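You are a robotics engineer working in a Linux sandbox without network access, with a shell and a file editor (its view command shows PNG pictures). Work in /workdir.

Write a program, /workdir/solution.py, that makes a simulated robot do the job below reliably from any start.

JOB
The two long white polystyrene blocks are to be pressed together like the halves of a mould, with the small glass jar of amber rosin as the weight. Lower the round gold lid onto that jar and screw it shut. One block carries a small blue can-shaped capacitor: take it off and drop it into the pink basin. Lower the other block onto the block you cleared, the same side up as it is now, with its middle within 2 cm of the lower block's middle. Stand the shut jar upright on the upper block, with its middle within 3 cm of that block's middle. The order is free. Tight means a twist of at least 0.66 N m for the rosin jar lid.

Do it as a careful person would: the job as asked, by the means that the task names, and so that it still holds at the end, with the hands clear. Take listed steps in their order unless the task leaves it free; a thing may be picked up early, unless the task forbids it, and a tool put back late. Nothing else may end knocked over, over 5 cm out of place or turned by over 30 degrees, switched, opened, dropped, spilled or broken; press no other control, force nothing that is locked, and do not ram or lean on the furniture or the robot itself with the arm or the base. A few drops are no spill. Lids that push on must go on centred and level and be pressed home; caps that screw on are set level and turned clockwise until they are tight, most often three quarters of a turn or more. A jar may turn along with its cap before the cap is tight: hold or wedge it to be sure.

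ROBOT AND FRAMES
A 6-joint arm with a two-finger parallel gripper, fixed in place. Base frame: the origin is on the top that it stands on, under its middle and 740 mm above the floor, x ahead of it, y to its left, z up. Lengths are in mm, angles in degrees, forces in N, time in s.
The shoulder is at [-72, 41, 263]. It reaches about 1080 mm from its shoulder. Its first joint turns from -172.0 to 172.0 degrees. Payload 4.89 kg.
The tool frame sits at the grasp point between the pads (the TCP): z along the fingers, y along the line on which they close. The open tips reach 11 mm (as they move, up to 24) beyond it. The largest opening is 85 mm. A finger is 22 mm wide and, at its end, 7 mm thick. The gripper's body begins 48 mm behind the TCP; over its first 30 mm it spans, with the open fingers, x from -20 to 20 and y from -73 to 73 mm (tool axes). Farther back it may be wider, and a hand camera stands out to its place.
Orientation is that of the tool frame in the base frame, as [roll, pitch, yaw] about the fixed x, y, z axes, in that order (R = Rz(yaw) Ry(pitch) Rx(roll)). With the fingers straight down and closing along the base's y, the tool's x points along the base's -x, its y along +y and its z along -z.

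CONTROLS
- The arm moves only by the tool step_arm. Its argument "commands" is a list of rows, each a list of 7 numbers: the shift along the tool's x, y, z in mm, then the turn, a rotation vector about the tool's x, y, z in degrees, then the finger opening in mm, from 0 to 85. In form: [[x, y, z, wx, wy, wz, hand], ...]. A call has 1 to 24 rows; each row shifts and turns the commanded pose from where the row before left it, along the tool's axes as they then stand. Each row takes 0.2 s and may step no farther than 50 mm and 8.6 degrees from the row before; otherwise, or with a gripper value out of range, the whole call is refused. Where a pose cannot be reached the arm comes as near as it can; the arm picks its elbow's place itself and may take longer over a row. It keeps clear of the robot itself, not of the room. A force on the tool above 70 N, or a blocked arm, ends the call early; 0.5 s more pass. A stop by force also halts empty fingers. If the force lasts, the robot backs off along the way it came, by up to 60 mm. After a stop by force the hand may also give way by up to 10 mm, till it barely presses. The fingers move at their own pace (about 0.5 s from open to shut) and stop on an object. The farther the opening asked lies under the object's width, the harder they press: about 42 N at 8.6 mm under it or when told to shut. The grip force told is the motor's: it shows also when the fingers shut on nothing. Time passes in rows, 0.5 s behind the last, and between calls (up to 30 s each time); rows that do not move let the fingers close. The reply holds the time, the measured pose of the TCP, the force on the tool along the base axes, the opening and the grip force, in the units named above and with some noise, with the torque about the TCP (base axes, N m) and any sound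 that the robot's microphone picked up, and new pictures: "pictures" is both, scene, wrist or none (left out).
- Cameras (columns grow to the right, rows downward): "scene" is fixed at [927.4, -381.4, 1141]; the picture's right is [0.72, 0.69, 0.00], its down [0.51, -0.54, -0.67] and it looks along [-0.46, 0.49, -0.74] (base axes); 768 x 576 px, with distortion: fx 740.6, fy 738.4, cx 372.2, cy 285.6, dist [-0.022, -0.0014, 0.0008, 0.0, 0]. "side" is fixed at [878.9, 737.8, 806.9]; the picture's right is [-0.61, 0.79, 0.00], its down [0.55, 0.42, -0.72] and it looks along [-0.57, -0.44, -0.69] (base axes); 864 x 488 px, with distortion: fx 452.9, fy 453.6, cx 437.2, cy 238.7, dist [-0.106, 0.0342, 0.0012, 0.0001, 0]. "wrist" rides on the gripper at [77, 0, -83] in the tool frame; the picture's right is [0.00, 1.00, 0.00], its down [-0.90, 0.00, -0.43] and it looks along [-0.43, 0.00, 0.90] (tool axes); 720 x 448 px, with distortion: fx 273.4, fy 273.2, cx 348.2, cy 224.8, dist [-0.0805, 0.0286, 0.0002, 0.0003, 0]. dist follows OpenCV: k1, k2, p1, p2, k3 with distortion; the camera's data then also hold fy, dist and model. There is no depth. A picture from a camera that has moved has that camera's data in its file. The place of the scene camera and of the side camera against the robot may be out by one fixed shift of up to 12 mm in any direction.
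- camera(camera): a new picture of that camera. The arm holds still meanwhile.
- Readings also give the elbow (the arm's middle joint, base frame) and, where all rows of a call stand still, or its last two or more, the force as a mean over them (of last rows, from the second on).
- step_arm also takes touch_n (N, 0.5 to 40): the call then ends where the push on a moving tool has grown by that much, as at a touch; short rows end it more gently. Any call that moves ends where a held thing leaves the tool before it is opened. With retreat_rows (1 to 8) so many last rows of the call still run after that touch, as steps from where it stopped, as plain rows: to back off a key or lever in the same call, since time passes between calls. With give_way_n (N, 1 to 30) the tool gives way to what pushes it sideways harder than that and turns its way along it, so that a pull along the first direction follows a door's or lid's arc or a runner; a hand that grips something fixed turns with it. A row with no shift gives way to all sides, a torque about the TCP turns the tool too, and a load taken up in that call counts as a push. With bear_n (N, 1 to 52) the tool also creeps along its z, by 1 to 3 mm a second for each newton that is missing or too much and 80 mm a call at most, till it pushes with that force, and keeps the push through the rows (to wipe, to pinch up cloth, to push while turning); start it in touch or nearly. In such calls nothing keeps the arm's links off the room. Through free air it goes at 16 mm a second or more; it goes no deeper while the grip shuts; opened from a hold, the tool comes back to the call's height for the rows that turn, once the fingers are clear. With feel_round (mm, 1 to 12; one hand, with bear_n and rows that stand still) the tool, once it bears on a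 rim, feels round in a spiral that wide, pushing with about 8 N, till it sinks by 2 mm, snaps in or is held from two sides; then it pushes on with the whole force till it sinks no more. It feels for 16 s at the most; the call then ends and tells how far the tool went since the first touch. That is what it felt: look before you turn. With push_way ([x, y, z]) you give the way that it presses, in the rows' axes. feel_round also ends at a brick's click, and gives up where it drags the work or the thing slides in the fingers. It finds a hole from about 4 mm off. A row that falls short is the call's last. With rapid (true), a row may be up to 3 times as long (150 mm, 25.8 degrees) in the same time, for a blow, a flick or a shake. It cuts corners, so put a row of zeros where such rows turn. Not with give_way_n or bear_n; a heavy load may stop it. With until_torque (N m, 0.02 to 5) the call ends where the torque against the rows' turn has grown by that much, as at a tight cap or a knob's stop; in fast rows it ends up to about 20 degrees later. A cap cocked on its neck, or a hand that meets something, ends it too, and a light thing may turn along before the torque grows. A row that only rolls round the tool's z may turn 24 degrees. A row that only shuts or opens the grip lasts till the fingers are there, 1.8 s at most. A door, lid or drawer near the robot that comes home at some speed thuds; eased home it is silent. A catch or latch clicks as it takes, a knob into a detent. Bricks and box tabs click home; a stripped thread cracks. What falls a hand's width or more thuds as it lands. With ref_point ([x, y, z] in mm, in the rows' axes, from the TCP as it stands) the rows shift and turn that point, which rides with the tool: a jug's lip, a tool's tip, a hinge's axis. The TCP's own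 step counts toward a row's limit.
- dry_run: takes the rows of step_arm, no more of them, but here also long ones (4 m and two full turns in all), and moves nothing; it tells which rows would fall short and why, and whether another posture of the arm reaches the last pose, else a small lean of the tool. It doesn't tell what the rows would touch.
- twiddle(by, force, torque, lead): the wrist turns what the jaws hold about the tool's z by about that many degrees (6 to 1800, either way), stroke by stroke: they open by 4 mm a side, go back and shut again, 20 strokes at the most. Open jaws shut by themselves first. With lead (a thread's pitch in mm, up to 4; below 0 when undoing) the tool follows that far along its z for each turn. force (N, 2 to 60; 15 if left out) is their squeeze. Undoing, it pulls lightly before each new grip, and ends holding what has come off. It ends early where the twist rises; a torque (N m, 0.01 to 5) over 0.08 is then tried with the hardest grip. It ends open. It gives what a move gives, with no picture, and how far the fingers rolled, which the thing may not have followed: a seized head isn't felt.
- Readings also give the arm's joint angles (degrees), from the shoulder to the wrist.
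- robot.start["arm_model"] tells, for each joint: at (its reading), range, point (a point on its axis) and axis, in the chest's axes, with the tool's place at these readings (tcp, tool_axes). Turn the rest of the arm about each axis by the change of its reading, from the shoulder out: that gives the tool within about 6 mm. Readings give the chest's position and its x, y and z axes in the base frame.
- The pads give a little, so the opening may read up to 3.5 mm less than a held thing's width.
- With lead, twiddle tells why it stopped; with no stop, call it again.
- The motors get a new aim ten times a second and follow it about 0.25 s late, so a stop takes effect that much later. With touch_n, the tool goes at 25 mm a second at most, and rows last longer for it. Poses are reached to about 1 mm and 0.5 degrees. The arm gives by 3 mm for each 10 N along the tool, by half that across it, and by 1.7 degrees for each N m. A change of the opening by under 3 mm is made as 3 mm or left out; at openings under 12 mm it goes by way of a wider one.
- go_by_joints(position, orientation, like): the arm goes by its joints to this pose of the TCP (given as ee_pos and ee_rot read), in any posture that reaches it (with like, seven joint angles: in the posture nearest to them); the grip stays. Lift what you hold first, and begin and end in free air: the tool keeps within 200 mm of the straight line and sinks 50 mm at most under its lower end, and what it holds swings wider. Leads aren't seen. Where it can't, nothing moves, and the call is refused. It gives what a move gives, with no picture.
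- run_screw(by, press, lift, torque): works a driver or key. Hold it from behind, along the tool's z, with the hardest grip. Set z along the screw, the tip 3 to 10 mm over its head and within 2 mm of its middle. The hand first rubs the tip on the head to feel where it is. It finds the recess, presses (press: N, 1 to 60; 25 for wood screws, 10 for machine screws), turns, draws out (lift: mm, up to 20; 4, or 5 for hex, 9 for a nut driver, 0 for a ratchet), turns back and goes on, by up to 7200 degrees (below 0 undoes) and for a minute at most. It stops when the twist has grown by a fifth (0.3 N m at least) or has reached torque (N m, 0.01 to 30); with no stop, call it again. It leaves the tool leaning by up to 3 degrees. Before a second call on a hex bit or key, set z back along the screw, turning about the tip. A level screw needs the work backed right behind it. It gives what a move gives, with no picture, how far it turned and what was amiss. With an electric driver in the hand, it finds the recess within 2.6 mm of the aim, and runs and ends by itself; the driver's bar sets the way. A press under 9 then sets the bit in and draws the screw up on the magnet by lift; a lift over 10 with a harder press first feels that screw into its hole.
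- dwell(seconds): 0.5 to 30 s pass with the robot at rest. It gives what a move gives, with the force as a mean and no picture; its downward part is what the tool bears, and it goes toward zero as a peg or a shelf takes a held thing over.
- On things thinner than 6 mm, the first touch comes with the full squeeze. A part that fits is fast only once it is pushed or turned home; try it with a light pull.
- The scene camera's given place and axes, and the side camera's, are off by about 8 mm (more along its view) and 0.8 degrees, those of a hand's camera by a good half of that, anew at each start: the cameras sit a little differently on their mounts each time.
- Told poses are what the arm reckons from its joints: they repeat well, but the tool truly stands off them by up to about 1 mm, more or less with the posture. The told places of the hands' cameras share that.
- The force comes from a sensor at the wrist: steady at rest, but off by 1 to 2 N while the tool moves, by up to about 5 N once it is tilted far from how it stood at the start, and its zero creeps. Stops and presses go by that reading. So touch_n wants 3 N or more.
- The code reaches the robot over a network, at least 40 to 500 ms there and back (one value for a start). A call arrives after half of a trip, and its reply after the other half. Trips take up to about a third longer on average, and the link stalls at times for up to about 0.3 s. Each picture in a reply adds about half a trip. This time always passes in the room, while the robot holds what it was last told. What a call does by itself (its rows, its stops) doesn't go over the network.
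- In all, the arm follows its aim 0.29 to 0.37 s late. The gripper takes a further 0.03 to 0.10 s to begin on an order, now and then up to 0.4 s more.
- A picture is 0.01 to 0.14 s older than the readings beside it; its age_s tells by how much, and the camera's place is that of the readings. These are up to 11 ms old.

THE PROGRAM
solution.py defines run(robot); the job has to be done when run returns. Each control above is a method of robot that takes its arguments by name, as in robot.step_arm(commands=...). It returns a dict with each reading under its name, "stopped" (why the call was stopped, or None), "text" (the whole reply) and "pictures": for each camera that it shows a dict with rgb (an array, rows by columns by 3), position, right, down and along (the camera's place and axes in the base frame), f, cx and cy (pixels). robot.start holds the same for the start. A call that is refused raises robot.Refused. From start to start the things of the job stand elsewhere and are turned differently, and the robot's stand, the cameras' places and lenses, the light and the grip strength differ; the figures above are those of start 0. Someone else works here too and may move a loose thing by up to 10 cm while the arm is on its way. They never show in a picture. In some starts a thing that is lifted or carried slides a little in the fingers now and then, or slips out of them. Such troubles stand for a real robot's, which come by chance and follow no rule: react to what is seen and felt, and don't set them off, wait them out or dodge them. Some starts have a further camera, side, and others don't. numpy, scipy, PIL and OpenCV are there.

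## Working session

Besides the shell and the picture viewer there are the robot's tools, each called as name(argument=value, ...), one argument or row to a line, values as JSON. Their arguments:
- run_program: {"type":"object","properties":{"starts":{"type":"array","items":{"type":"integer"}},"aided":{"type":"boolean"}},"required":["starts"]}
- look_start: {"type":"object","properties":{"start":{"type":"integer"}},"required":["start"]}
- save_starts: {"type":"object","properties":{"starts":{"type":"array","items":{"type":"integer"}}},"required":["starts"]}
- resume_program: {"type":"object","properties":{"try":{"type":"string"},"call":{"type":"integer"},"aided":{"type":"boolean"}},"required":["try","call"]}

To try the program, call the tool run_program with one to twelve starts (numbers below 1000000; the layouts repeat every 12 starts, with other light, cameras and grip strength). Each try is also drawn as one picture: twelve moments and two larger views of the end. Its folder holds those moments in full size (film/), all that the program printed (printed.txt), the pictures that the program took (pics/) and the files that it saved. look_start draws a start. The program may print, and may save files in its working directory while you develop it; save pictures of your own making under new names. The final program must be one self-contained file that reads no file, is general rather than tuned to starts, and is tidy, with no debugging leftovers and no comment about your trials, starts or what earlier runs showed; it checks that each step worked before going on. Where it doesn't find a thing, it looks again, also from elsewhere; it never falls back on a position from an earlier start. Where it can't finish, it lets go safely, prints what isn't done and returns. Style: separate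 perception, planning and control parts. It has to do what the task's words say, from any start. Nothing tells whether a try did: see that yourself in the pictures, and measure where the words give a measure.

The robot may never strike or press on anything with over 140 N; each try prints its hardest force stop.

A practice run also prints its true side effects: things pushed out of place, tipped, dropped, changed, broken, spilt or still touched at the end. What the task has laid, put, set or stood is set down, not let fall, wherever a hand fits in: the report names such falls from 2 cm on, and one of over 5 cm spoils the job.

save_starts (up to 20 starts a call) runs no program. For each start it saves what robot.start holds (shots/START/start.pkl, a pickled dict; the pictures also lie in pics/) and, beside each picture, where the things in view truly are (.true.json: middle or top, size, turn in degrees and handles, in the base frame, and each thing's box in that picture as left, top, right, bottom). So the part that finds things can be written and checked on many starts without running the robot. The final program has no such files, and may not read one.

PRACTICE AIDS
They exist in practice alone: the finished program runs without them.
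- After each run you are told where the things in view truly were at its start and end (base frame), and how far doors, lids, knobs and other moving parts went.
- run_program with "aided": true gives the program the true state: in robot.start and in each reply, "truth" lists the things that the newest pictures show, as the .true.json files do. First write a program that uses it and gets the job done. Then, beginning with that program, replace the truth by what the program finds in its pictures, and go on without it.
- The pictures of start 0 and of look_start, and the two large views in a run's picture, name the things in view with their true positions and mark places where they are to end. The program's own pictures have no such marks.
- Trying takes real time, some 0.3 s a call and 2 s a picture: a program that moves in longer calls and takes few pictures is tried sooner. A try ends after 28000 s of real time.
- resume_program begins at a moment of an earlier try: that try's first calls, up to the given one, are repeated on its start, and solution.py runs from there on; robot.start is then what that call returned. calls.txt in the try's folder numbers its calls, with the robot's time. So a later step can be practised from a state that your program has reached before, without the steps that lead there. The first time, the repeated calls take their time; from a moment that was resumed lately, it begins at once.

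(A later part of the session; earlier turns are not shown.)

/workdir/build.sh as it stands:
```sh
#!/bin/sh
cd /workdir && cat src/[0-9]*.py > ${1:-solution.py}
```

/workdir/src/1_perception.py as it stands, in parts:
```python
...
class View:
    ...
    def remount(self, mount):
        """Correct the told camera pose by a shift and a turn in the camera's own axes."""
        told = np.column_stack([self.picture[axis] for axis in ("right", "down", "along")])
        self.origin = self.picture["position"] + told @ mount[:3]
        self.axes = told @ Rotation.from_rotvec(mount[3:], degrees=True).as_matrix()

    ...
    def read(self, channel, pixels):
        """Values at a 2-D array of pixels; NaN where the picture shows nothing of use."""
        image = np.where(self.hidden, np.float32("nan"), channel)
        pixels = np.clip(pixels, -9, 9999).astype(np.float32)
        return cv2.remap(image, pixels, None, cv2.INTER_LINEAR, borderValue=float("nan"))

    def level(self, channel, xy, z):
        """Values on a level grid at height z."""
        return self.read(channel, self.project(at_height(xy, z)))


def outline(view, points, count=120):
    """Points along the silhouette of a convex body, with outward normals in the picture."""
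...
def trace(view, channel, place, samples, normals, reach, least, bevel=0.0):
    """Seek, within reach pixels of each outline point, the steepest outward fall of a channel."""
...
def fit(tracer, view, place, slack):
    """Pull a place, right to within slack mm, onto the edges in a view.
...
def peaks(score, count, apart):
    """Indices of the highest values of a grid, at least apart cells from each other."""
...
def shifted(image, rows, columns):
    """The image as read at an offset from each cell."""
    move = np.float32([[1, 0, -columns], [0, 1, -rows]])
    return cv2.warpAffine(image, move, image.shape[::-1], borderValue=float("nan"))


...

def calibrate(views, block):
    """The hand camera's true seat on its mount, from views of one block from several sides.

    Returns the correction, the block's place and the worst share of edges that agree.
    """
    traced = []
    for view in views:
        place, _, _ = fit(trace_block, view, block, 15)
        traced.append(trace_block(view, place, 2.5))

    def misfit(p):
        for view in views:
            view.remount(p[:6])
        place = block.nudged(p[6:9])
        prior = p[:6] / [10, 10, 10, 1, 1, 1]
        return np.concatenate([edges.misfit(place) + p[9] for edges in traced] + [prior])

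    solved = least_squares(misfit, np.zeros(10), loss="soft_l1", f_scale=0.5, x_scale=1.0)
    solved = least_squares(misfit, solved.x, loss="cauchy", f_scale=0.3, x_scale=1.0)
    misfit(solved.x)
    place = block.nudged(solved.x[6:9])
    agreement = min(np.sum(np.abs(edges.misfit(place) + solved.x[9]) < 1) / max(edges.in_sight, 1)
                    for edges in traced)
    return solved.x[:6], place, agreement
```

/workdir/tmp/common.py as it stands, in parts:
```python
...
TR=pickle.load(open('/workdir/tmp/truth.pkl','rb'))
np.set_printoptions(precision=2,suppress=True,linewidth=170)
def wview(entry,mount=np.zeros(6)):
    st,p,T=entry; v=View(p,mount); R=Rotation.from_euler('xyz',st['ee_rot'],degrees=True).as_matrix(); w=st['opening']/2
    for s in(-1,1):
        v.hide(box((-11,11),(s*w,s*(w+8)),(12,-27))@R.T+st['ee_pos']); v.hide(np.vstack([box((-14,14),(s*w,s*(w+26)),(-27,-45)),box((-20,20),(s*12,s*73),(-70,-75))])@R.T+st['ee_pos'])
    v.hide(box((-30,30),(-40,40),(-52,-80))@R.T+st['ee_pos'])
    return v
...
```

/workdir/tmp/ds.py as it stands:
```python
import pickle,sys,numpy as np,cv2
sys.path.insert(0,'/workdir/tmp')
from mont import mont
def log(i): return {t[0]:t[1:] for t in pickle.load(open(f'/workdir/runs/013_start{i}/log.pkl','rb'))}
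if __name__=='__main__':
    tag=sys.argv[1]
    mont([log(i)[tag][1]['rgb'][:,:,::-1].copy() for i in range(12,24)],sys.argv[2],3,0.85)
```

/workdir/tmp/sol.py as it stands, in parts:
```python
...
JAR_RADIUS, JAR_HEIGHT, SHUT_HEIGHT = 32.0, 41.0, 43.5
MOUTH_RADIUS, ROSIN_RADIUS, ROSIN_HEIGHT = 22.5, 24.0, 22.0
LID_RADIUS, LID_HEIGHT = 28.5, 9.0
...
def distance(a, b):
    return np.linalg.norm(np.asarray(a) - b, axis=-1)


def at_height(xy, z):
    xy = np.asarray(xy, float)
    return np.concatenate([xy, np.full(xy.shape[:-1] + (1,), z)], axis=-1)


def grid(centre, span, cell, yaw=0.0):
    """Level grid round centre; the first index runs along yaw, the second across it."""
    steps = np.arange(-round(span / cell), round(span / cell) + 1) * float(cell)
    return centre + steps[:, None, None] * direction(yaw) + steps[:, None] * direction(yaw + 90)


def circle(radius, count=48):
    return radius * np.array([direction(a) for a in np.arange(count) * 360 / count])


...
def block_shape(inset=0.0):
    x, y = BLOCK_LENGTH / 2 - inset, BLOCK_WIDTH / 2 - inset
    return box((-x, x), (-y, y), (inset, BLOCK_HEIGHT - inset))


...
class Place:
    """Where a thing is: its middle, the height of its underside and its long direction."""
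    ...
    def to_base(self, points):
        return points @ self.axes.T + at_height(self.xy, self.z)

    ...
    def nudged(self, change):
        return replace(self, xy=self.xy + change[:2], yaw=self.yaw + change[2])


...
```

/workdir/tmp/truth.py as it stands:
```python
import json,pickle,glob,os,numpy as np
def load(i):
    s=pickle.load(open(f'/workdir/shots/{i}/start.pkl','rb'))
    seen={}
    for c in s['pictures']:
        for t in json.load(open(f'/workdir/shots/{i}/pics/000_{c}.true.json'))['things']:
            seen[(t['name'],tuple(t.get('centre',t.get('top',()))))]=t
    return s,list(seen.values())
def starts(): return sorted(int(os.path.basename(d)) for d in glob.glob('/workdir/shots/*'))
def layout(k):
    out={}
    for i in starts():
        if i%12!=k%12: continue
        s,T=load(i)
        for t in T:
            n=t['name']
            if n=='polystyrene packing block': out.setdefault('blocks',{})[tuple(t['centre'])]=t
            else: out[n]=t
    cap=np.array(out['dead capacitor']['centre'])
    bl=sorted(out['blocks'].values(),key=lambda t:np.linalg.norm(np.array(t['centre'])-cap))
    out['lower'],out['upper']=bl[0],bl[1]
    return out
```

View /workdir/tmp/a.png

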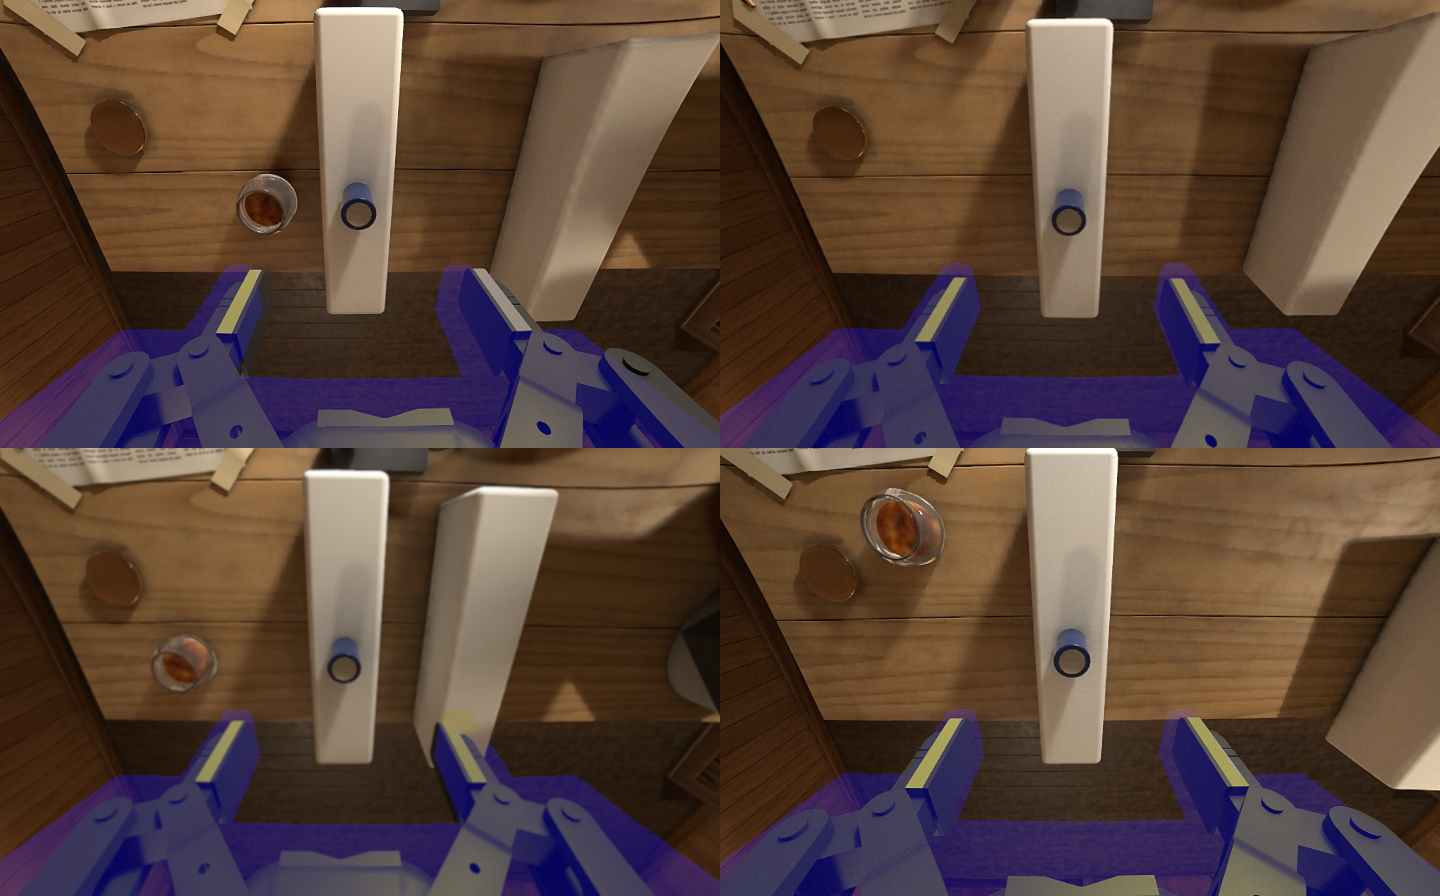

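```bash
cd /workdir && cat >> src/1_perception.py <<'E'
# ---- the jar and its lid -------------------------------------------------------------

def trace_lid(view, place, reach):
    samples, normals = outline(view, place.to_base(at_height(circle(LID_RADIUS - 1), LID_HEIGHT)), 64)
    return trace(view, view.warmth, place, samples, normals, reach, 0.04)


def trace_jar(view, place, reach):
    """The rosin shows clearly only through the mouth: as the overlap of two discs."""
    discs = (ROSIN_RADIUS, ROSIN_HEIGHT), (MOUTH_RADIUS, JAR_HEIGHT)
    parts = []
    for (radius, z), (other_radius, other_z) in (discs, discs[::-1]):
        samples, normals = outline(view, place.to_base(at_height(circle(radius), z)), 64)
        rays = samples - view.origin
        crossing = view.origin + rays * ((place.z + other_z - view.origin[2]) / rays[:, 2:])
        within = distance(crossing[:, :2], place.xy) < other_radius
        parts.append(np.hstack([samples, normals])[within])
    both = np.vstack(parts)
    if len(both) == 0:
        both = np.hstack([samples, normals])
    return trace(view, view.warmth, place, both[:, :3], both[:, 3:], reach, 0.15)


def disc_guesses(view, channel, centre, span, z, inner, outer, full, cell=1.5):
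    """Rough middles of discs whose rim, all round, reads higher than its surroundings."""
    cells = grid(centre, span + outer, cell)
    image = cv2.GaussianBlur(view.level(channel, cells, z), (5, 5), 1.2)
    falls = np.array([shifted(image, *(way * inner / cell)) - shifted(image, *(way * outer / cell))
                      for way in circle(1.0, 16)])
    score = np.clip(np.nan_to_num(falls) / full, -1, 1).mean(axis=0)
    score[distance(cells, centre) > span] = 0
    return [(float(score[i]), cells[i]) for i in peaks(score, 4, outer / cell)]


E
cat > tmp/t_ba.py <<'E'
from common import *
import sol
M=pickle.load(open('mounts.pkl','rb'))
for i in range(12,24):
    D=log(i); T=TR[i%12]; line=f'{i}'
    for tag in('over0','over90','cap90','cap270','far','jar'):
        v=wview(D[tag],M[i]); p,a,s=fit(trace_jar,v,Place(T['jar']),6); line+=f' {p.xy-T["jar"]}{a:.1f}' if s>.8 else '        -       '
    print('jar',line)
for i in range(12,24):
    D=log(i); T=TR[i%12]; line=f'{i}'
    for tag in('over0','over90','cap90','cap270','far','lid'):
        v=wview(D[tag],M[i]); p,a,s=fit(trace_lid,v,Place(T['lid']),6); line+=f' {p.xy-T["lid"]}{a:.1f}' if s>.8 else '        -       '
    print('lid',line)
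E
cd tmp; sed -i 's/precision=2/precision=1,sign="+",floatmode="fixed"/' common.py; python3 t_ba.py
```

```text
jar 12 [+0.5 -0.1]1.0 [+0.6 -0.5]1.0 [+0.3 -0.1]1.0 [+1.1 -0.2]1.0 [+0.7 -0.6]1.0 [+0.6 -0.5]1.0
jar 13 [+2.7 +0.2]1.0        -               -        [+3.9 -1.0]0.8 [+3.4 -0.3]0.9 [+1.0 -0.4]0.9
jar 14 [+1.5 -0.6]1.0 [+1.8 -1.2]0.9 [+1.7 +0.5]1.0 [+1.8 -0.2]1.0 [+1.4 -0.4]1.0 [+0.7 -0.2]1.0
jar 15 [+2.5 -1.7]1.0 [+2.7 -1.5]1.0 [+1.9 -0.8]1.0 [+1.7 -1.7]1.0 [+1.8 -1.7]1.0 [+1.2 -1.2]1.0
jar 16 [-3.5 +0.9]1.0 [-2.6 +1.4]1.0 [-3.3 +1.1]1.0 [-3.9 +0.6]1.0 [-2.8 -0.3]1.0 [-0.4 +1.3]1.0
jar 17 [+0.2 +1.8]1.0 [+0.3 +1.7]1.0        -        [+0.5 +1.4]1.0 [+0.3 +1.8]1.0 [+0.3 +1.8]1.0
jar 18 [+1.3 +0.4]1.0 [+0.9 +0.5]1.0 [+0.7 +0.8]1.0 [+0.4 -0.0]1.0 [+1.0 +0.7]1.0 [+0.2 +0.2]1.0
jar 19 [+2.0 -1.1]0.9 [+2.9 -0.8]0.9 [+3.2 -0.6]1.0        -        [+1.9 -1.1]1.0 [+1.7 -0.1]0.9
jar 20 [-1.0 -3.3]0.9 [-2.7 -0.9]1.0 [-2.3 -0.7]0.9        -        [-1.4 -2.2]1.0 [-2.7 -0.7]1.0
jar 21 [+0.9 -3.1]1.0 [+1.8 -2.8]1.0 [+1.0 -1.3]1.0 [-0.5 -1.3]1.0 [+0.5 -2.2]1.0 [+1.2 +0.8]0.8
jar 22 [-0.7 -0.3]1.0 [-1.5 -0.0]1.0 [-1.3 -0.3]1.0        -        [-0.9 +0.1]1.0 [-1.5 +0.1]1.0
jar 23 [+1.2 -0.7]0.9 [+1.2 +0.0]1.0 [+1.2 +0.2]0.9        -        [+1.4 -0.5]0.9 [+1.7 +0.6]1.0
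lid 12 [+1.9 -0.1]0.9 [+1.7 -0.5]1.0 [+1.3 -0.2]0.9 [+1.0 -1.0]0.8 [+2.0 -1.0]1.0 [+1.4 -0.9]0.9
lid 13 [+1.3 -0.4]0.9 [+0.4 -0.0]0.9 [+0.5 -0.1]0.9 [+1.0 -3.3]0.8 [+1.4 -0.2]1.0 [+1.3 -0.5]1.0
lid 14 [+2.3 -0.2]0.9 [+1.7 -0.8]0.9 [+2.8 +0.3]0.8 [+0.6 -0.4]0.8 [+1.6 -1.0]0.9 [+2.2 -0.7]0.8
lid 15 [+2.1 -1.6]0.9 [+2.9 -1.5]0.9 [+2.4 -0.7]0.9 [+0.6 -1.6]0.7 [+1.3 -1.6]1.0 [+1.1 -0.8]1.0
lid 16 [-3.9 +2.5]0.9 [-2.8 +3.6]0.9 [-3.7 +2.6]0.9 [-4.5 +2.8]0.6 [-2.9 +2.0]0.8 [-1.0 -0.2]1.0
lid 17 [+1.6 +2.0]0.9 [+1.1 +2.0]0.9 [+0.8 +1.9]0.8 [+3.2 +3.1]0.5 [+0.9 +1.3]0.9 [+0.4 +0.8]1.0
lid 18 [+1.8 -1.2]0.9 [+1.2 -1.2]1.0 [+0.9 -1.5]0.9 [-0.1 -1.5]0.6 [+2.2 -0.1]0.9 [+0.7 -0.4]0.9
lid 19 [+1.3 -0.3]0.8 [+3.3 -0.8]0.8 [+3.3 -0.6]0.9 [+1.2 +1.4]0.7 [+2.7 -0.7]0.8 [+2.6 -0.9]0.9
lid 20 [-3.6 -3.4]0.8 [-0.8 +1.2]0.8 [-1.0 +0.9]0.8 [-2.7 -1.5]0.7 [-0.3 -0.6]0.9 [-1.7 -0.1]0.9
lid 21 [+1.2 -3.0]0.8 [+2.9 -2.0]0.8 [+1.6 -1.0]0.8 [-2.0 -1.2]0.8 [+1.4 -2.2]0.8 [+1.0 +0.4]1.0
lid 22 [-0.9 -0.2]0.7 [-1.4 +0.6]0.9 [-1.3 +0.1]0.9 [-1.6 -2.9]0.7 [-0.7 +0.0]0.8 [-0.8 -0.2]0.9
lid 23 [+1.5 +0.2]0.9 [+1.6 -0.2]0.9 [+1.6 +0.1]0.9 [+3.9 +1.1]0.6 [+2.0 -0.8]0.9 [+1.4 +0.1]1.0
```

```bash
cd /workdir && python3 - <<'E'
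s=open('src/1_perception.py').read()
old=s[s.index("def calibrate("):s.index("# ---- the jar and its lid")]
s=s.replace(old,"")
s+='''# ---- the hand camera's seat ----------------------------------------------------------

def calibrate(views, landmarks):
    """The hand camera's true seat on its mount, from views of the same things from all sides.

    landmarks holds pairs of a tracer and a rough place. Returns the correction and the share
    of the edges that agree with it, which is low if something was moved between the views.
    """
    traced = []
    for index, (tracer, rough) in enumerate(landmarks):
        for view in views:
            place, support, in_sight = fit(tracer, view, rough, 14)
            if support > 0.7 and in_sight > 0.8:
                traced.append((index, tracer(view, place, 2.5)))

    def misfit(p):
        for view in views:
            view.remount(p[:6])
        own = p[6:].reshape(-1, 4)
        gaps = [edges.misfit(landmarks[i][1].nudged(own[i])) + own[i, 3] for i, edges in traced]
        return np.concatenate(gaps + [p[:6] / [10, 10, 10, 1, 1, 1], p[6:] / 100])

    solved = least_squares(misfit, np.zeros(6 + 4 * len(landmarks)), loss="soft_l1", f_scale=0.5)
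    solved = least_squares(misfit, solved.x, loss="cauchy", f_scale=0.5)
    return solved.x[:6], np.mean(np.abs(misfit(solved.x)) < 1), solved.x[6:].reshape(-1,4)


'''
open('src/1_perception.py','w').write(s)
E
cat > tmp/t_cal.py <<'E'
from common import *
import sol
def tb(power):
    def f(view,place,reach):
        samples, normals = outline(view, place.to_base(block_shape(sol.BLOCK_BEVEL)), 160)
        ch=view.blue if power==0 else (np.exp(view.blue)/100)**power/power
        return trace(view, ch, place, samples, normals, reach, 0.05, sol.BLOCK_BEVEL)
    return f
DD={i:log(i) for i in range(12,24)}
for name,power,bevel,use,tags in eval(sys.argv[1]):
    sol.BLOCK_BEVEL=bevel; E=[];M={};A=[];O=[]
    for i,D in DD.items():
        T=TR[i%12]; y=T['yaw']+90
        L={'L':(tb(power),Place(T['lower'],0,y)),'U':(tb(power),Place(T['upper'],0,y)),'j':(trace_jar,Place(T['jar'])),'l':(trace_lid,Place(T['lid']))}
        m,a,own=calibrate([wview(D[k]) for k in tags],[L[k] for k in use]); M[i]=m; A.append(a); O.append(own)
        j=fit(trace_jar,wview(D['jar'],m),Place(T['jar']),6)[0].xy-T['jar']; l=fit(trace_lid,wview(D['lid'],m),Place(T['lid']),6)[0].xy-T['lid']
        j2=fit(trace_jar,wview(D['far'],m),Place(T['jar']),6)[0].xy-T['jar']; l2=fit(trace_lid,wview(D['far'],m),Place(T['lid']),6)[0].xy-T['lid']
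        E.append([*j,*l,*(j-j2),*(l-l2),*(j-l)])
        if len(sys.argv)>2: print(i,m,np.array(E[-1]),round(a,2),own[0])
    print(name,power,bevel,use,len(tags),'rms',np.round(np.sqrt(np.mean(np.square(E),0)),2).tolist(),'mount mean',np.mean(list(M.values()),0),'agree %.2f'%np.mean(A),'off',np.mean(O,0)[:,3])
pickle.dump(M,open('mounts.pkl','wb'))
E
cd tmp && python3 t_cal.py "[('',p,b,u,('over0','over90','cap90','cap270','far')) for p,b,u in ((1,3,'L'),(0,3,'L'),(.5,3,'L'),(.5,5,'L'),(.5,1,'L'),(.5,3,'Ljl'),(.5,3,'LUjl'),(.5,3,'jl'))]"
```

```text
 1 3 L 5 rms [1.39, 0.82, 1.41, 0.6, 1.06, 1.13, 0.94, 1.01, 0.72, 0.65] mount mean [-1.5 +0.2 -1.9 -0.2 +0.0 -0.0] agree 0.93 off [-0.4]
 0 3 L 5 rms [1.37, 0.78, 1.48, 0.6, 1.07, 1.71, 0.72, 1.54, 0.78, 0.57] mount mean [-1.5 +0.3 -2.0 -0.2 +0.0 +0.1] agree 0.95 off [+0.1]
 0.5 3 L 5 rms [1.39, 0.8, 1.44, 0.57, 0.95, 0.93, 0.82, 0.73, 0.68, 0.6] mount mean [-1.6 +0.3 -2.1 -0.2 +0.1 -0.0] agree 0.95 off [-0.1]
 0.5 5 L 5 rms [1.41, 0.86, 1.19, 0.86, 0.71, 2.19, 0.55, 1.81, 0.55, 0.77] mount mean [-1.3 -0.6 -0.4 -0.3 -0.0 +0.2] agree 0.96 off [-0.1]
 0.5 1 L 5 rms [1.52, 0.69, 1.95, 0.75, 1.46, 1.0, 1.1, 0.57, 1.19, 0.8] mount mean [-1.9 +1.3 -3.7 -0.1 +0.2 -0.2] agree 0.93 off [-0.1]
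 0.5 3 Ljl 5 rms [1.39, 0.84, 1.36, 0.67, 0.76, 0.98, 0.7, 0.86, 0.66, 0.54] mount mean [-1.6 +0.3 -2.0 -0.2 +0.1 +0.1] agree 0.91 off [-0.1 -0.4 -0.1]
 0.5 3 LUjl 5 rms [1.38, 0.84, 1.35, 0.7, 0.74, 0.98, 0.57, 0.82, 0.65, 0.52] mount mean [-1.6 +0.3 -1.9 -0.2 +0.1 +0.1] agree 0.92 off [-0.1 -0.3 -0.4 -0.1]
 0.5 3 jl 5 rms [1.42, 0.81, 1.5, 1.14, 1.07, 1.6, 1.44, 1.08, 1.01, 1.4] mount mean [-1.4 +0.1 -1.8 -0.2 +0.1 +0.1] agree 0.86 off [-0.4 -0.1]
```

```bash
cd /workdir/tmp && python3 t_cal.py "[('',.5,3.5,'LUjl',('over0','over90','cap90','cap270','far'))]" v; python3 t_cal.py "[('',.5,3.5,'LUjl',t) for t in (('over90','cap90','cap270'),('over0','cap90','cap270'),('over90','cap270','far'),('over0','over90','cap270'),('cap90','cap270'))]"
```

```text
12 [-8.8 +1.7 -1.3 -0.1 +0.4 +0.2] [+0.5 -0.6 +1.2 -1.1 -0.2 +0.2 -0.5 +0.5 -0.7 +0.5] 0.95 [+1.2 -0.7 +0.0 -0.3]
13 [+1.6 -2.9 -4.9 -0.2 -0.5 -0.1] [+1.0 -0.7 +1.6 -1.1 -1.6 +0.5 -0.2 -0.2 -0.5 +0.4] 0.9 [+1.3 -1.1 -0.1 -0.1]
14 [-3.5 -0.0 -2.3 -0.4 +0.2 +0.2] [+0.7 -0.6 +1.3 -1.1 -0.7 +0.4 +0.3 +0.4 -0.6 +0.5] 0.92 [+0.8 -0.7 -0.1 -0.2]
15 [-2.5 +0.9 -1.0 -0.3 +0.2 +0.4] [+1.3 -1.1 +1.1 -0.9 -0.3 +0.7 +0.2 +0.3 +0.2 -0.1] 0.96 [+0.5 -1.6 -0.0 -0.1]
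16 [+0.7 -1.3 -9.2 -0.2 +0.9 -0.5] [-1.0 +0.5 -0.7 -0.0 +0.1 +0.8 +0.7 -0.2 -0.3 +0.5] 0.92 [-1.2 -0.9 +0.1 +0.1]
17 [-1.3 +0.6 +1.5 -0.2 -0.0 -0.3] [+0.2 +1.9 +0.2 +0.8 +0.1 +0.7 -0.2 +0.0 -0.0 +1.1] 0.94 [+0.0 +1.2 +0.0 -0.2]
18 [+1.4 +1.2 +1.2 -0.0 -0.2 +0.6] [+0.1 +0.4 +0.7 -0.5 -0.8 +0.1 -0.6 +0.1 -0.6 +0.8] 0.95 [+0.4 -0.0 -0.2 -0.0]
19 [-2.0 +2.4 +5.7 -0.2 +0.1 +0.1] [+1.4 -0.3 +1.8 -0.8 +0.2 +0.4 +0.0 -0.0 -0.4 +0.5] 0.93 [+1.3 -1.4 +0.1 -0.3]
20 [-0.9 -0.8 -4.6 -0.5 +0.1 +0.4] [-3.0 -1.0 -2.0 -0.6 -0.3 +2.3 -1.0 +1.5 -1.0 -0.4] 0.9 [-2.6 -1.0 -0.5 -0.0]
21 [-5.1 -1.3 -7.0 +0.3 +0.7 -0.0] [+1.3 +0.8 +1.2 +0.3 +0.7 +2.2 -0.2 +1.8 +0.1 +0.4] 0.87 [+1.1 -0.9 +0.1 -0.0]
22 [+3.4 +1.1 +2.0 -0.5 -0.3 -0.2] [-1.7 +0.2 -0.7 +0.1 -0.4 +0.0 +0.5 +0.1 -1.0 +0.1] 0.91 [-0.9 -0.5 +0.1 +0.1]
23 [-2.5 +0.7 +1.9 +0.2 -0.6 +0.1] [+1.6 +0.6 +1.2 +0.0 +0.7 +1.0 -0.2 +0.8 +0.4 +0.6] 0.93 [+1.1 +0.2 -0.1 -0.2]
 0.5 3.5 LUjl 5 rms [1.39, 0.84, 1.25, 0.74, 0.65, 1.06, 0.48, 0.75, 0.58, 0.55] mount mean [-1.6 +0.2 -1.5 -0.2 +0.1 +0.1] agree 0.92 off [-0.1 -0.2 -0.4 -0.2]
 0.5 3.5 LUjl 3 rms [2.6, 2.54, 1.45, 1.01, 5.42, 3.37, 1.78, 3.29, 2.0, 2.79] mount mean [-2.4 +0.2 -1.7 -0.2 +0.3 -0.5] agree 0.94 off [-0.1 -0.2 -0.5 -0.3]
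 0.5 3.5 LUjl 3 rms [1.6, 1.01, 1.49, 0.96, 1.37, 2.47, 0.84, 2.33, 0.94, 0.64] mount mean [-1.6 +0.2 -1.8 -0.2 +0.1 +0.1] agree 0.92 off [-0.1 -0.1 -0.4 +0.1]
 0.5 3.5 LUjl 3 rms [1.38, 0.91, 1.53, 0.86, 0.52, 1.3, 0.55, 1.08, 0.66, 0.67] mount mean [-1.9 +0.4 -1.6 -0.2 +0.1 +0.0] agree 0.94 off [-0.0 -0.2 -0.5 -0.2]
 0.5 3.5 LUjl 3 rms [1.83, 3.66, 1.77, 0.94, 2.36, 3.85, 2.2, 3.21, 1.52, 3.65] mount mean [-0.6 +1.3 -1.6 -0.0 -0.3 +0.9] agree 0.93 off [-0.1 -0.1 -0.5 -0.2]
 0.5 3.5 LUjl 2 rms [1.6, 0.97, 1.58, 1.03, 0.97, 1.17, 1.13, 1.13, 0.86, 0.66] mount mean [-2.2 +0.8 -2.1 -0.1 +0.2 +0.1] agree 0.95 off [-0.1 -0.2 -0.4 +0.2]
```

```bash
cd /workdir
sed -n '/^def run/,$p' runs/012_start4/solution.py; cat runs/012_start4/printed.txt | cut -c1-260 | head -30; cat runs/0{03,04,05,06,07,08,09,10,11}_*/printed.txt | grep -oiE "(stopped|STOP)[^|]{0,110}" | sed -E 's/[0-9.]+/N/g' | sort | uniq -c | sort -rn | head; python3 -c "
import pickle;s=pickle.load(open('shots/0/start.pkl','rb'));print(s['arm_model'], s.keys())"
```

```text
def run(robot):
    a=Arm(robot); a.hand=0
    def still(n=3,**k): a.step([[0,0,0,0,0,0,a.hand]]*n,**k)
    def tr():
        t=[t for t in a.pic()['truth'] if 'rosin' in t['name']]; 
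        return [(q['centre'],q['yaw'],q['tilt']) for q in t], (t[1]['yaw']-t[0]['yaw']+180)%360-180 if len(t)==2 else None
    def sh(tag):
        l=a.last; print(tag,l['ee_pos'],l['contact_force'],l['torque'],'op',l['opening'],l['grasp_force'],l['joint angles'][-1],(l['stopped'] or '')[:70])
    for F in (5,32,32,32,32,32,32,32,32,32):
        if F==5 or a.last['contact_force'][2]<25: still(5,bear_n=F)
        a.step([[0,0,0,0,0,3,0]]*4,bear_n=F); sh('run'); print(tr()[1])
    a.step([[0,0,-4,0,0,0,0]]*4); still()
    a.grip(70,3); a.go(a.p+[0,0,30]); t=tr(); c=t[0][0][0][:2]; print(t)
    for dz,T in ((13,.66),(16,.72),(18,.78),(20,.84)):
        W=47
        a.grip(W,3); a.go([*c,80],-30); still()
        a.go([*c,55],mm=2,touch_n=4)
        still(8,bear_n=30); sh('bear')
        rows=[[0,0,dz/3,0,0,0,44],[0,0,dz/3,0,0,3,41],[0,0,dz/3,0,0,8,38],[0,0,0,0,0,8,35],[0,0,0,0,0,8,32],[0,0,0,0,0,8,29],[0,0,0,0,0,8,26]]
        a.step(rows,until_torque=T); a.hand=a.last['opening']; sh('turn')
        a.step([[0,0,-10,0,0,0,a.hand]]*4); t=tr(); c=t[0][0][0][:2]; print(t)
run [469.4, 533.0, 55.2] [1.7, -0.3, 3.7] [-0.15, 0.07, 0.06] op 56.8 40.6 -142.2 
-27.0
run [470.0, 533.7, 54.8] [-3.9, -5.6, 30.3] [-0.44, 0.09, 0.06] op 56.8 40.7 -130.4 
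-37.0
run [470.3, 534.0, 54.6] [-5.9, -3.6, 30.8] [-0.44, 0.06, 0.06] op 56.8 41.2 -118.3 
-50.0
run [470.3, 534.4, 54.6] [-2.2, -4.3, 31.9] [-0.24, 0.26, 0.06] op 56.8 40.7 -106.1 
-62.0
run [470.6, 534.6, 54.4] [-4.3, -2.3, 32.2] [-0.26, 0.22, 0.07] op 56.8 41.0 -94.4 
-73.0
run [470.8, 534.8, 54.3] [-1.6, -3.9, 30.4] [-0.17, 0.27, 0.06] op 56.8 41.1 -82.5 
-84.0
run [470.7, 534.8, 54.1] [-0.2, -1.6, 31.0] [-0.27, 0.31, 0.06] op 56.8 40.6 -70.5 
-96.0
run [470.8, 534.8, 53.9] [-1.6, -0.5, 31.3] [-0.07, 0.45, 0.19] op 56.8 41.0 -58.7 
-107.0
run [471.3, 535.2, 53.8] [0.0, -1.7, 30.6] [-0.13, 0.1, 0.31] op 56.8 40.7 -46.8 
-111.0
run [471.4, 535.2, 53.7] [0.4, -0.7, 31.2] [-0.1, 0.1, 0.31] op 56.8 40.1 -34.7 
-112.0
([([469.0, 533.0, 21.0], -83.0, 0), ([469.0, 533.0, 39.0], 165.0, 0)], -112.0)
bear [470.6, 534.8, 64.0] [-2.8, -1.5, 31.4] [-0.28, 0.19, 0.0] op 45.2 7.9 -108.7 
turn [472.5, 536.2, 66.2] [-1.4, -0.6, 7.4] [-0.04, 0.11, -0.07] op 31.6 1.1 -88.6 stopped in row 5: the torque grew by the amount asked; the commanded p
([([471.0, 536.0, 21.0], -93.0, 0), ([471.0, 536.0, 39.0], 146.0, 0)], -121.0)
bear [472.7, 538.1, 63.7] [-4.0, -1.8, 32.4] [-0.27, 0.25, -0.01] op 45.6 8.5 -108.8 
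turn [476.7, 539.7, 66.3] [-0.9, -0.6, 7.4] [-0.1, 0.08, 0.08] op 31.6 0.7 -90.0 stopped in row 5: the torque grew by the amount asked; the commanded p
([([476.0, 539.0, 21.0], -109.0, 0), ([476.0, 539.0, 39.0], 129.0, 0)], -122.0)
bear [476.4, 540.2, 64.1] [-6.1, -4.5, 30.7] [-0.24, 0.12, -0.01] op 46.4 11.3 -108.6 
turn [480.0, 542.5, 66.3] [-1.9, -0.7, 7.9] [-0.03, 0.02, -0.06] op 32.0 0.6 -95.7 stopped in row 5: the force on the tool passed its limit at 74 N (the 
([([480.0, 543.0, 21.0], -122.0, 0), ([480.0, 543.0, 39.0], 116.0, 0)], -122.0)
      5 stopped in row N: the force on the tool changed b
      4 stopped in row N: the force on the tool changed by as much as was asked; the commanded pose now lies on the row's lin
      2 stopped in row N: the force on the tool changed by as much as was asked; the commanded pose now lies on the row's li
      2 stopped in row N: the force on the tool changed by
      1 stopped': None, 'text': 'taken', 'taken': '', 'truth': [{'name': 'rosin jar', 'centre': [N, N, N], 'size':
{'at': [72.79, 5.06, 0.0, 91.39, 96.49, 90.1, 72.82], 'range': [[-170.0, 170.0], [-95.0, 112.0], [0.0, 0.0], [2.0, 164.0], [-66.0, 273.0], [-170.0, 170.0], [-175.0, 175.0]], 'point': [[60.0, 0.0, 0.0], [-71.8, 40.8, 0.0], [-71.8, 40.8, 0.0], [64.4, 37.9, 423.4], [179.7, 410.0, 379.3], [58.4, 447.6, 379.3], [88.1, 543.1, 279.3]], 'axis': [[0.0, 0.0, 1.0], [-0.9552, 0.2959, 0.0], [0.0, 0.0, 0.0], [-0.9552, 0.2959, 0.0], [0.9552, -0.2959, 0.0], [-0.2959, -0.9552, -0.0005], [0.0018, 0.0, -1.0]], 'slides': [False, False, False, False, False, False, False], 'tcp': [88.4, 543.1, 137.3], 'tool_axes': [[-1.0, 0.0005, -0.0018], [0.0005, 1.0, 0.0], [0.0018, 0.0, -1.0]]} dict_keys(['stopped', 'text', 'time_s', 'ee_pos', 'ee_rot', 'contact_force', 'torque', 'opening',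 'grasp_force', 'joint angles', 'elbow', 'chest position', 'chest axes', 'pictures', 'arm_model'])
```

```bash
cd /workdir && cat tmp/base.py | head -60; sed -n '/^def run/,$p' runs/005_start4/solution.py; cut -c1-230 runs/005_start4/printed.txt | head -24
```

```text
import numpy as np, pickle
from scipy.spatial.transform import Rotation as Rot
def down(yaw):
    """tool x axis heading = yaw"""
    c,s=np.cos(np.radians(yaw)),np.sin(np.radians(yaw))
    return np.array([[c,s,0],[s,-c,0],[0,0,-1.]])
class Arm:
    def __init__(s,robot):
        s.r=robot; s.last=robot.start; s.hand=robot.start['opening'] if robot.start['opening']<80 else 85; s.n=0
    @property
    def p(s): return np.array(s.last['ee_pos'],float)
    @property
    def R(s): return Rot.from_euler('xyz',s.last['ee_rot'],degrees=True).as_matrix()
    @property
    def yaw(s): return np.degrees(np.arctan2(s.R[1,0],s.R[0,0]))
    def show(s,tag=''):
        l=s.last
        print(tag,'t',l['time_s'],l['ee_pos'],l['ee_rot'],'F',l['contact_force'],'T',l['torque'],'op',l['opening'],l['grasp_force'],'j',l['joint angles'][0],l['joint angles'][-1],l['stopped'])
    def step(s,rows,**k):
        s.last=s.r.step_arm(commands=[[float(v) for v in r] for r in rows],**k); return s.last
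    def rows(s,p,R,mm=40,deg=8):
        p0,R0=s.p,s.R
        rv=Rot.from_matrix(R0.T@R).as_rotvec()
        n=int(max(1,np.ceil(np.linalg.norm(p-p0)/mm),np.ceil(np.degrees(np.linalg.norm(rv))/deg)))
        out=[]
        for i in range(n):
            Ri=R0@Rot.from_rotvec(rv*i/n).as_matrix()
            out.append([*(Ri.T@(p-p0)/n),*np.degrees(rv/n),s.hand])
        return out
    def go(s,p,yaw=None,R=None,mm=40,deg=8,**k):
        p=np.array(p,float)
        if R is None: R=down(s.yaw if yaw is None else yaw)
        rows=s.rows(p,R,mm,deg)
        while rows:
            s.step(rows[:24],**k); rows=rows[24:]
            if s.last['stopped']: break
    def grip(s,w,n=1):
        s.hand=w; s.step([[0,0,0,0,0,0,w]]*n)
    def pic(s,cam='wrist'):
        o=s.r.camera(camera=cam); return o
def run(robot):
    a=Arm(robot)
    lid=np.array([580.1,509.1]); jar=np.array([469,533.])
    def still(n=3,**k): a.step([[0,0,0,0,0,0,a.hand]]*n,**k)
    def tr():
        t=[t for t in a.pic()['truth'] if 'rosin' in t['name']]; print('   ',[(q['centre'],q['yaw'],q['tilt']) for q in t])
    a.go([*lid,200],225)
    a.go([*lid,200],315)
    a.grip(64,3)
    a.go([*lid,40],315); still(); a.go([*lid,10],315,mm=2,touch_n=4); a.show('touch'); still(); a.show('at lid')
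    a.go([*lid,a.p[2]+2.0],315)
    a.grip(45,4); a.show('grip'); tr()
    a.go([*lid,100],315); still(); a.show('lifted'); tr()
    a.go([*jar,100],315); a.go([*jar,100],360+15); a.go([*jar,70],15); still(); a.show('over jar'); tr()
    a.go([*jar,45],15,mm=2,touch_n=4); a.show('touch'); still(); a.show('rest'); tr()
    still(5,bear_n=10); a.show('bear')
    for i in range(13):
        a.step([[0,0,0,0,0,8,a.hand]]*3+[[0,0,0,0,0,0,a.hand]]*2,bear_n=10); a.show('turn'); tr()
    a.grip(80,3); a.go([*jar,130]); tr()
touch t 14.5 [580.2, 509.3, 18.1] [-179.8, -0.1, -45.2] F [-0.3, -0.3, 0.9] T [-0.02, 0.01, 0.01] op 64.4 0.6 j 33.8 -101.0 stopped in row 15: the force on the tool changed by as much as was asked; the commanded pose now lies on t
at lid t 16.0 [580.2, 509.3, 18.1] [-179.7, -0.1, -45.2] F [-0.3, -0.3, 0.2] T [0.0, 0.01, 0.01] op 64.4 0.2 j 33.8 -101.0 None
grip t 18.9 [579.3, 508.6, 20.1] [179.7, 0.3, -44.7] F [0.2, 0.3, 0.1] T [-0.04, 0.05, 0.0] op 56.8 40.9 j 33.7 -101.6 None
    [([469.0, 533.0, 21.0], -53.0, 0), ([579.0, 509.0, 5.0], -135.0, 0)]
lifted t 22.1 [580.8, 509.0, 99.5] [-179.8, -0.1, -45.2] F [-0.1, 0.6, -0.6] T [-0.08, 0.0, 0.0] op 56.8 41.1 j 33.8 -101.1 None
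    [([469.0, 533.0, 21.0], -53.0, 0), ([581.0, 509.0, 84.0], -135.0, 1)]
over jar t 29.0 [469.2, 533.2, 70.7] [-179.8, 0.2, 15.0] F [-0.4, -0.1, 0.6] T [0.02, -0.05, 0.01] op 56.8 40.4 j 40.9 -154.1 None
    [([469.0, 533.0, 21.0], -53.0, 0), ([469.0, 533.0, 55.0], -75.0, 1)]
touch t 32.1 [469.4, 533.2, 55.5] [-179.9, 0.2, 15.0] F [0.5, 0.9, 0.1] T [-0.16, 0.07, -0.01] op 56.8 41.2 j 40.9 -154.1 stopped in row 10: the force on the tool changed by as much as was asked; the commanded pose now lies on the
rest t 33.6 [469.4, 533.2, 55.5] [180.0, 0.2, 15.0] F [0.0, 0.5, 0.1] T [-0.11, -0.02, 0.0] op 56.8 40.7 j 40.9 -154.1 None
    [([469.0, 533.0, 21.0], -53.0, 1), ([469.0, 533.0, 40.0], -75.0, 1)]
bear t 35.8 [469.4, 533.6, 55.2] [179.8, -0.1, 15.0] F [-2.2, -1.2, 9.3] T [-0.32, 0.03, -0.06] op 56.8 40.8 j 41.1 -153.9 None
turn t 37.7 [469.9, 533.4, 55.1] [179.7, -0.3, -8.4] F [1.4, -1.4, 10.4] T [-0.12, 0.13, 0.04] op 56.8 40.5 j 41.1 -130.5 None
    [([470.0, 533.0, 21.0], -55.0, 0), ([470.0, 533.0, 40.0], -98.0, 0)]
turn t 40.0 [469.7, 533.3, 54.9] [179.9, -0.2, -32.6] F [1.8, -1.0, 8.6] T [-0.2, 0.0, 0.05] op 56.8 40.4 j 41.1 -106.3 None
    [([470.0, 533.0, 21.0], -55.0, 0), ([470.0, 533.0, 40.0], -123.0, 0)]
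turn t 42.4 [469.8, 533.1, 54.7] [-179.9, -0.2, -56.8] F [0.7, -1.4, 10.9] T [-0.29, 0.2, 0.06] op 56.8 40.6 j 41.0 -82.2 None
    [([470.0, 533.0, 21.0], -56.0, 0), ([470.0, 533.0, 39.0], -147.0, 1)]
turn t 44.7 [469.4, 532.9, 54.3] [179.7, -0.1, -80.7] F [-2.2, -2.2, 11.1] T [-0.19, 0.26, 0.08] op 56.8 41.1 j 41.0 -58.4 None
    [([469.0, 533.0, 21.0], -66.0, 0), ([469.0, 533.0, 39.0], -171.0, 0)]
turn t 47.0 [469.1, 533.2, 54.4] [180.0, -0.2, -104.5] F [-0.4, -2.8, 8.4] T [-0.07, 0.22, 0.08] op 56.8 40.5 j 41.1 -34.4 None
    [([469.0, 533.0, 21.0], -89.0, 0), ([469.0, 533.0, 39.0], 166.0, 1)]
turn t 49.2 [469.0, 534.1, 54.4] [179.8, 0.2, -128.6] F [-1.1, -1.8, 8.6] T [0.13, 0.28, 0.07] op 56.8 40.8 j 41.0 -10.4 None
    [([469.0, 534.0, 21.0], -113.0, 0), ([469.0, 534.0, 39.0], 141.0, 0)]
```

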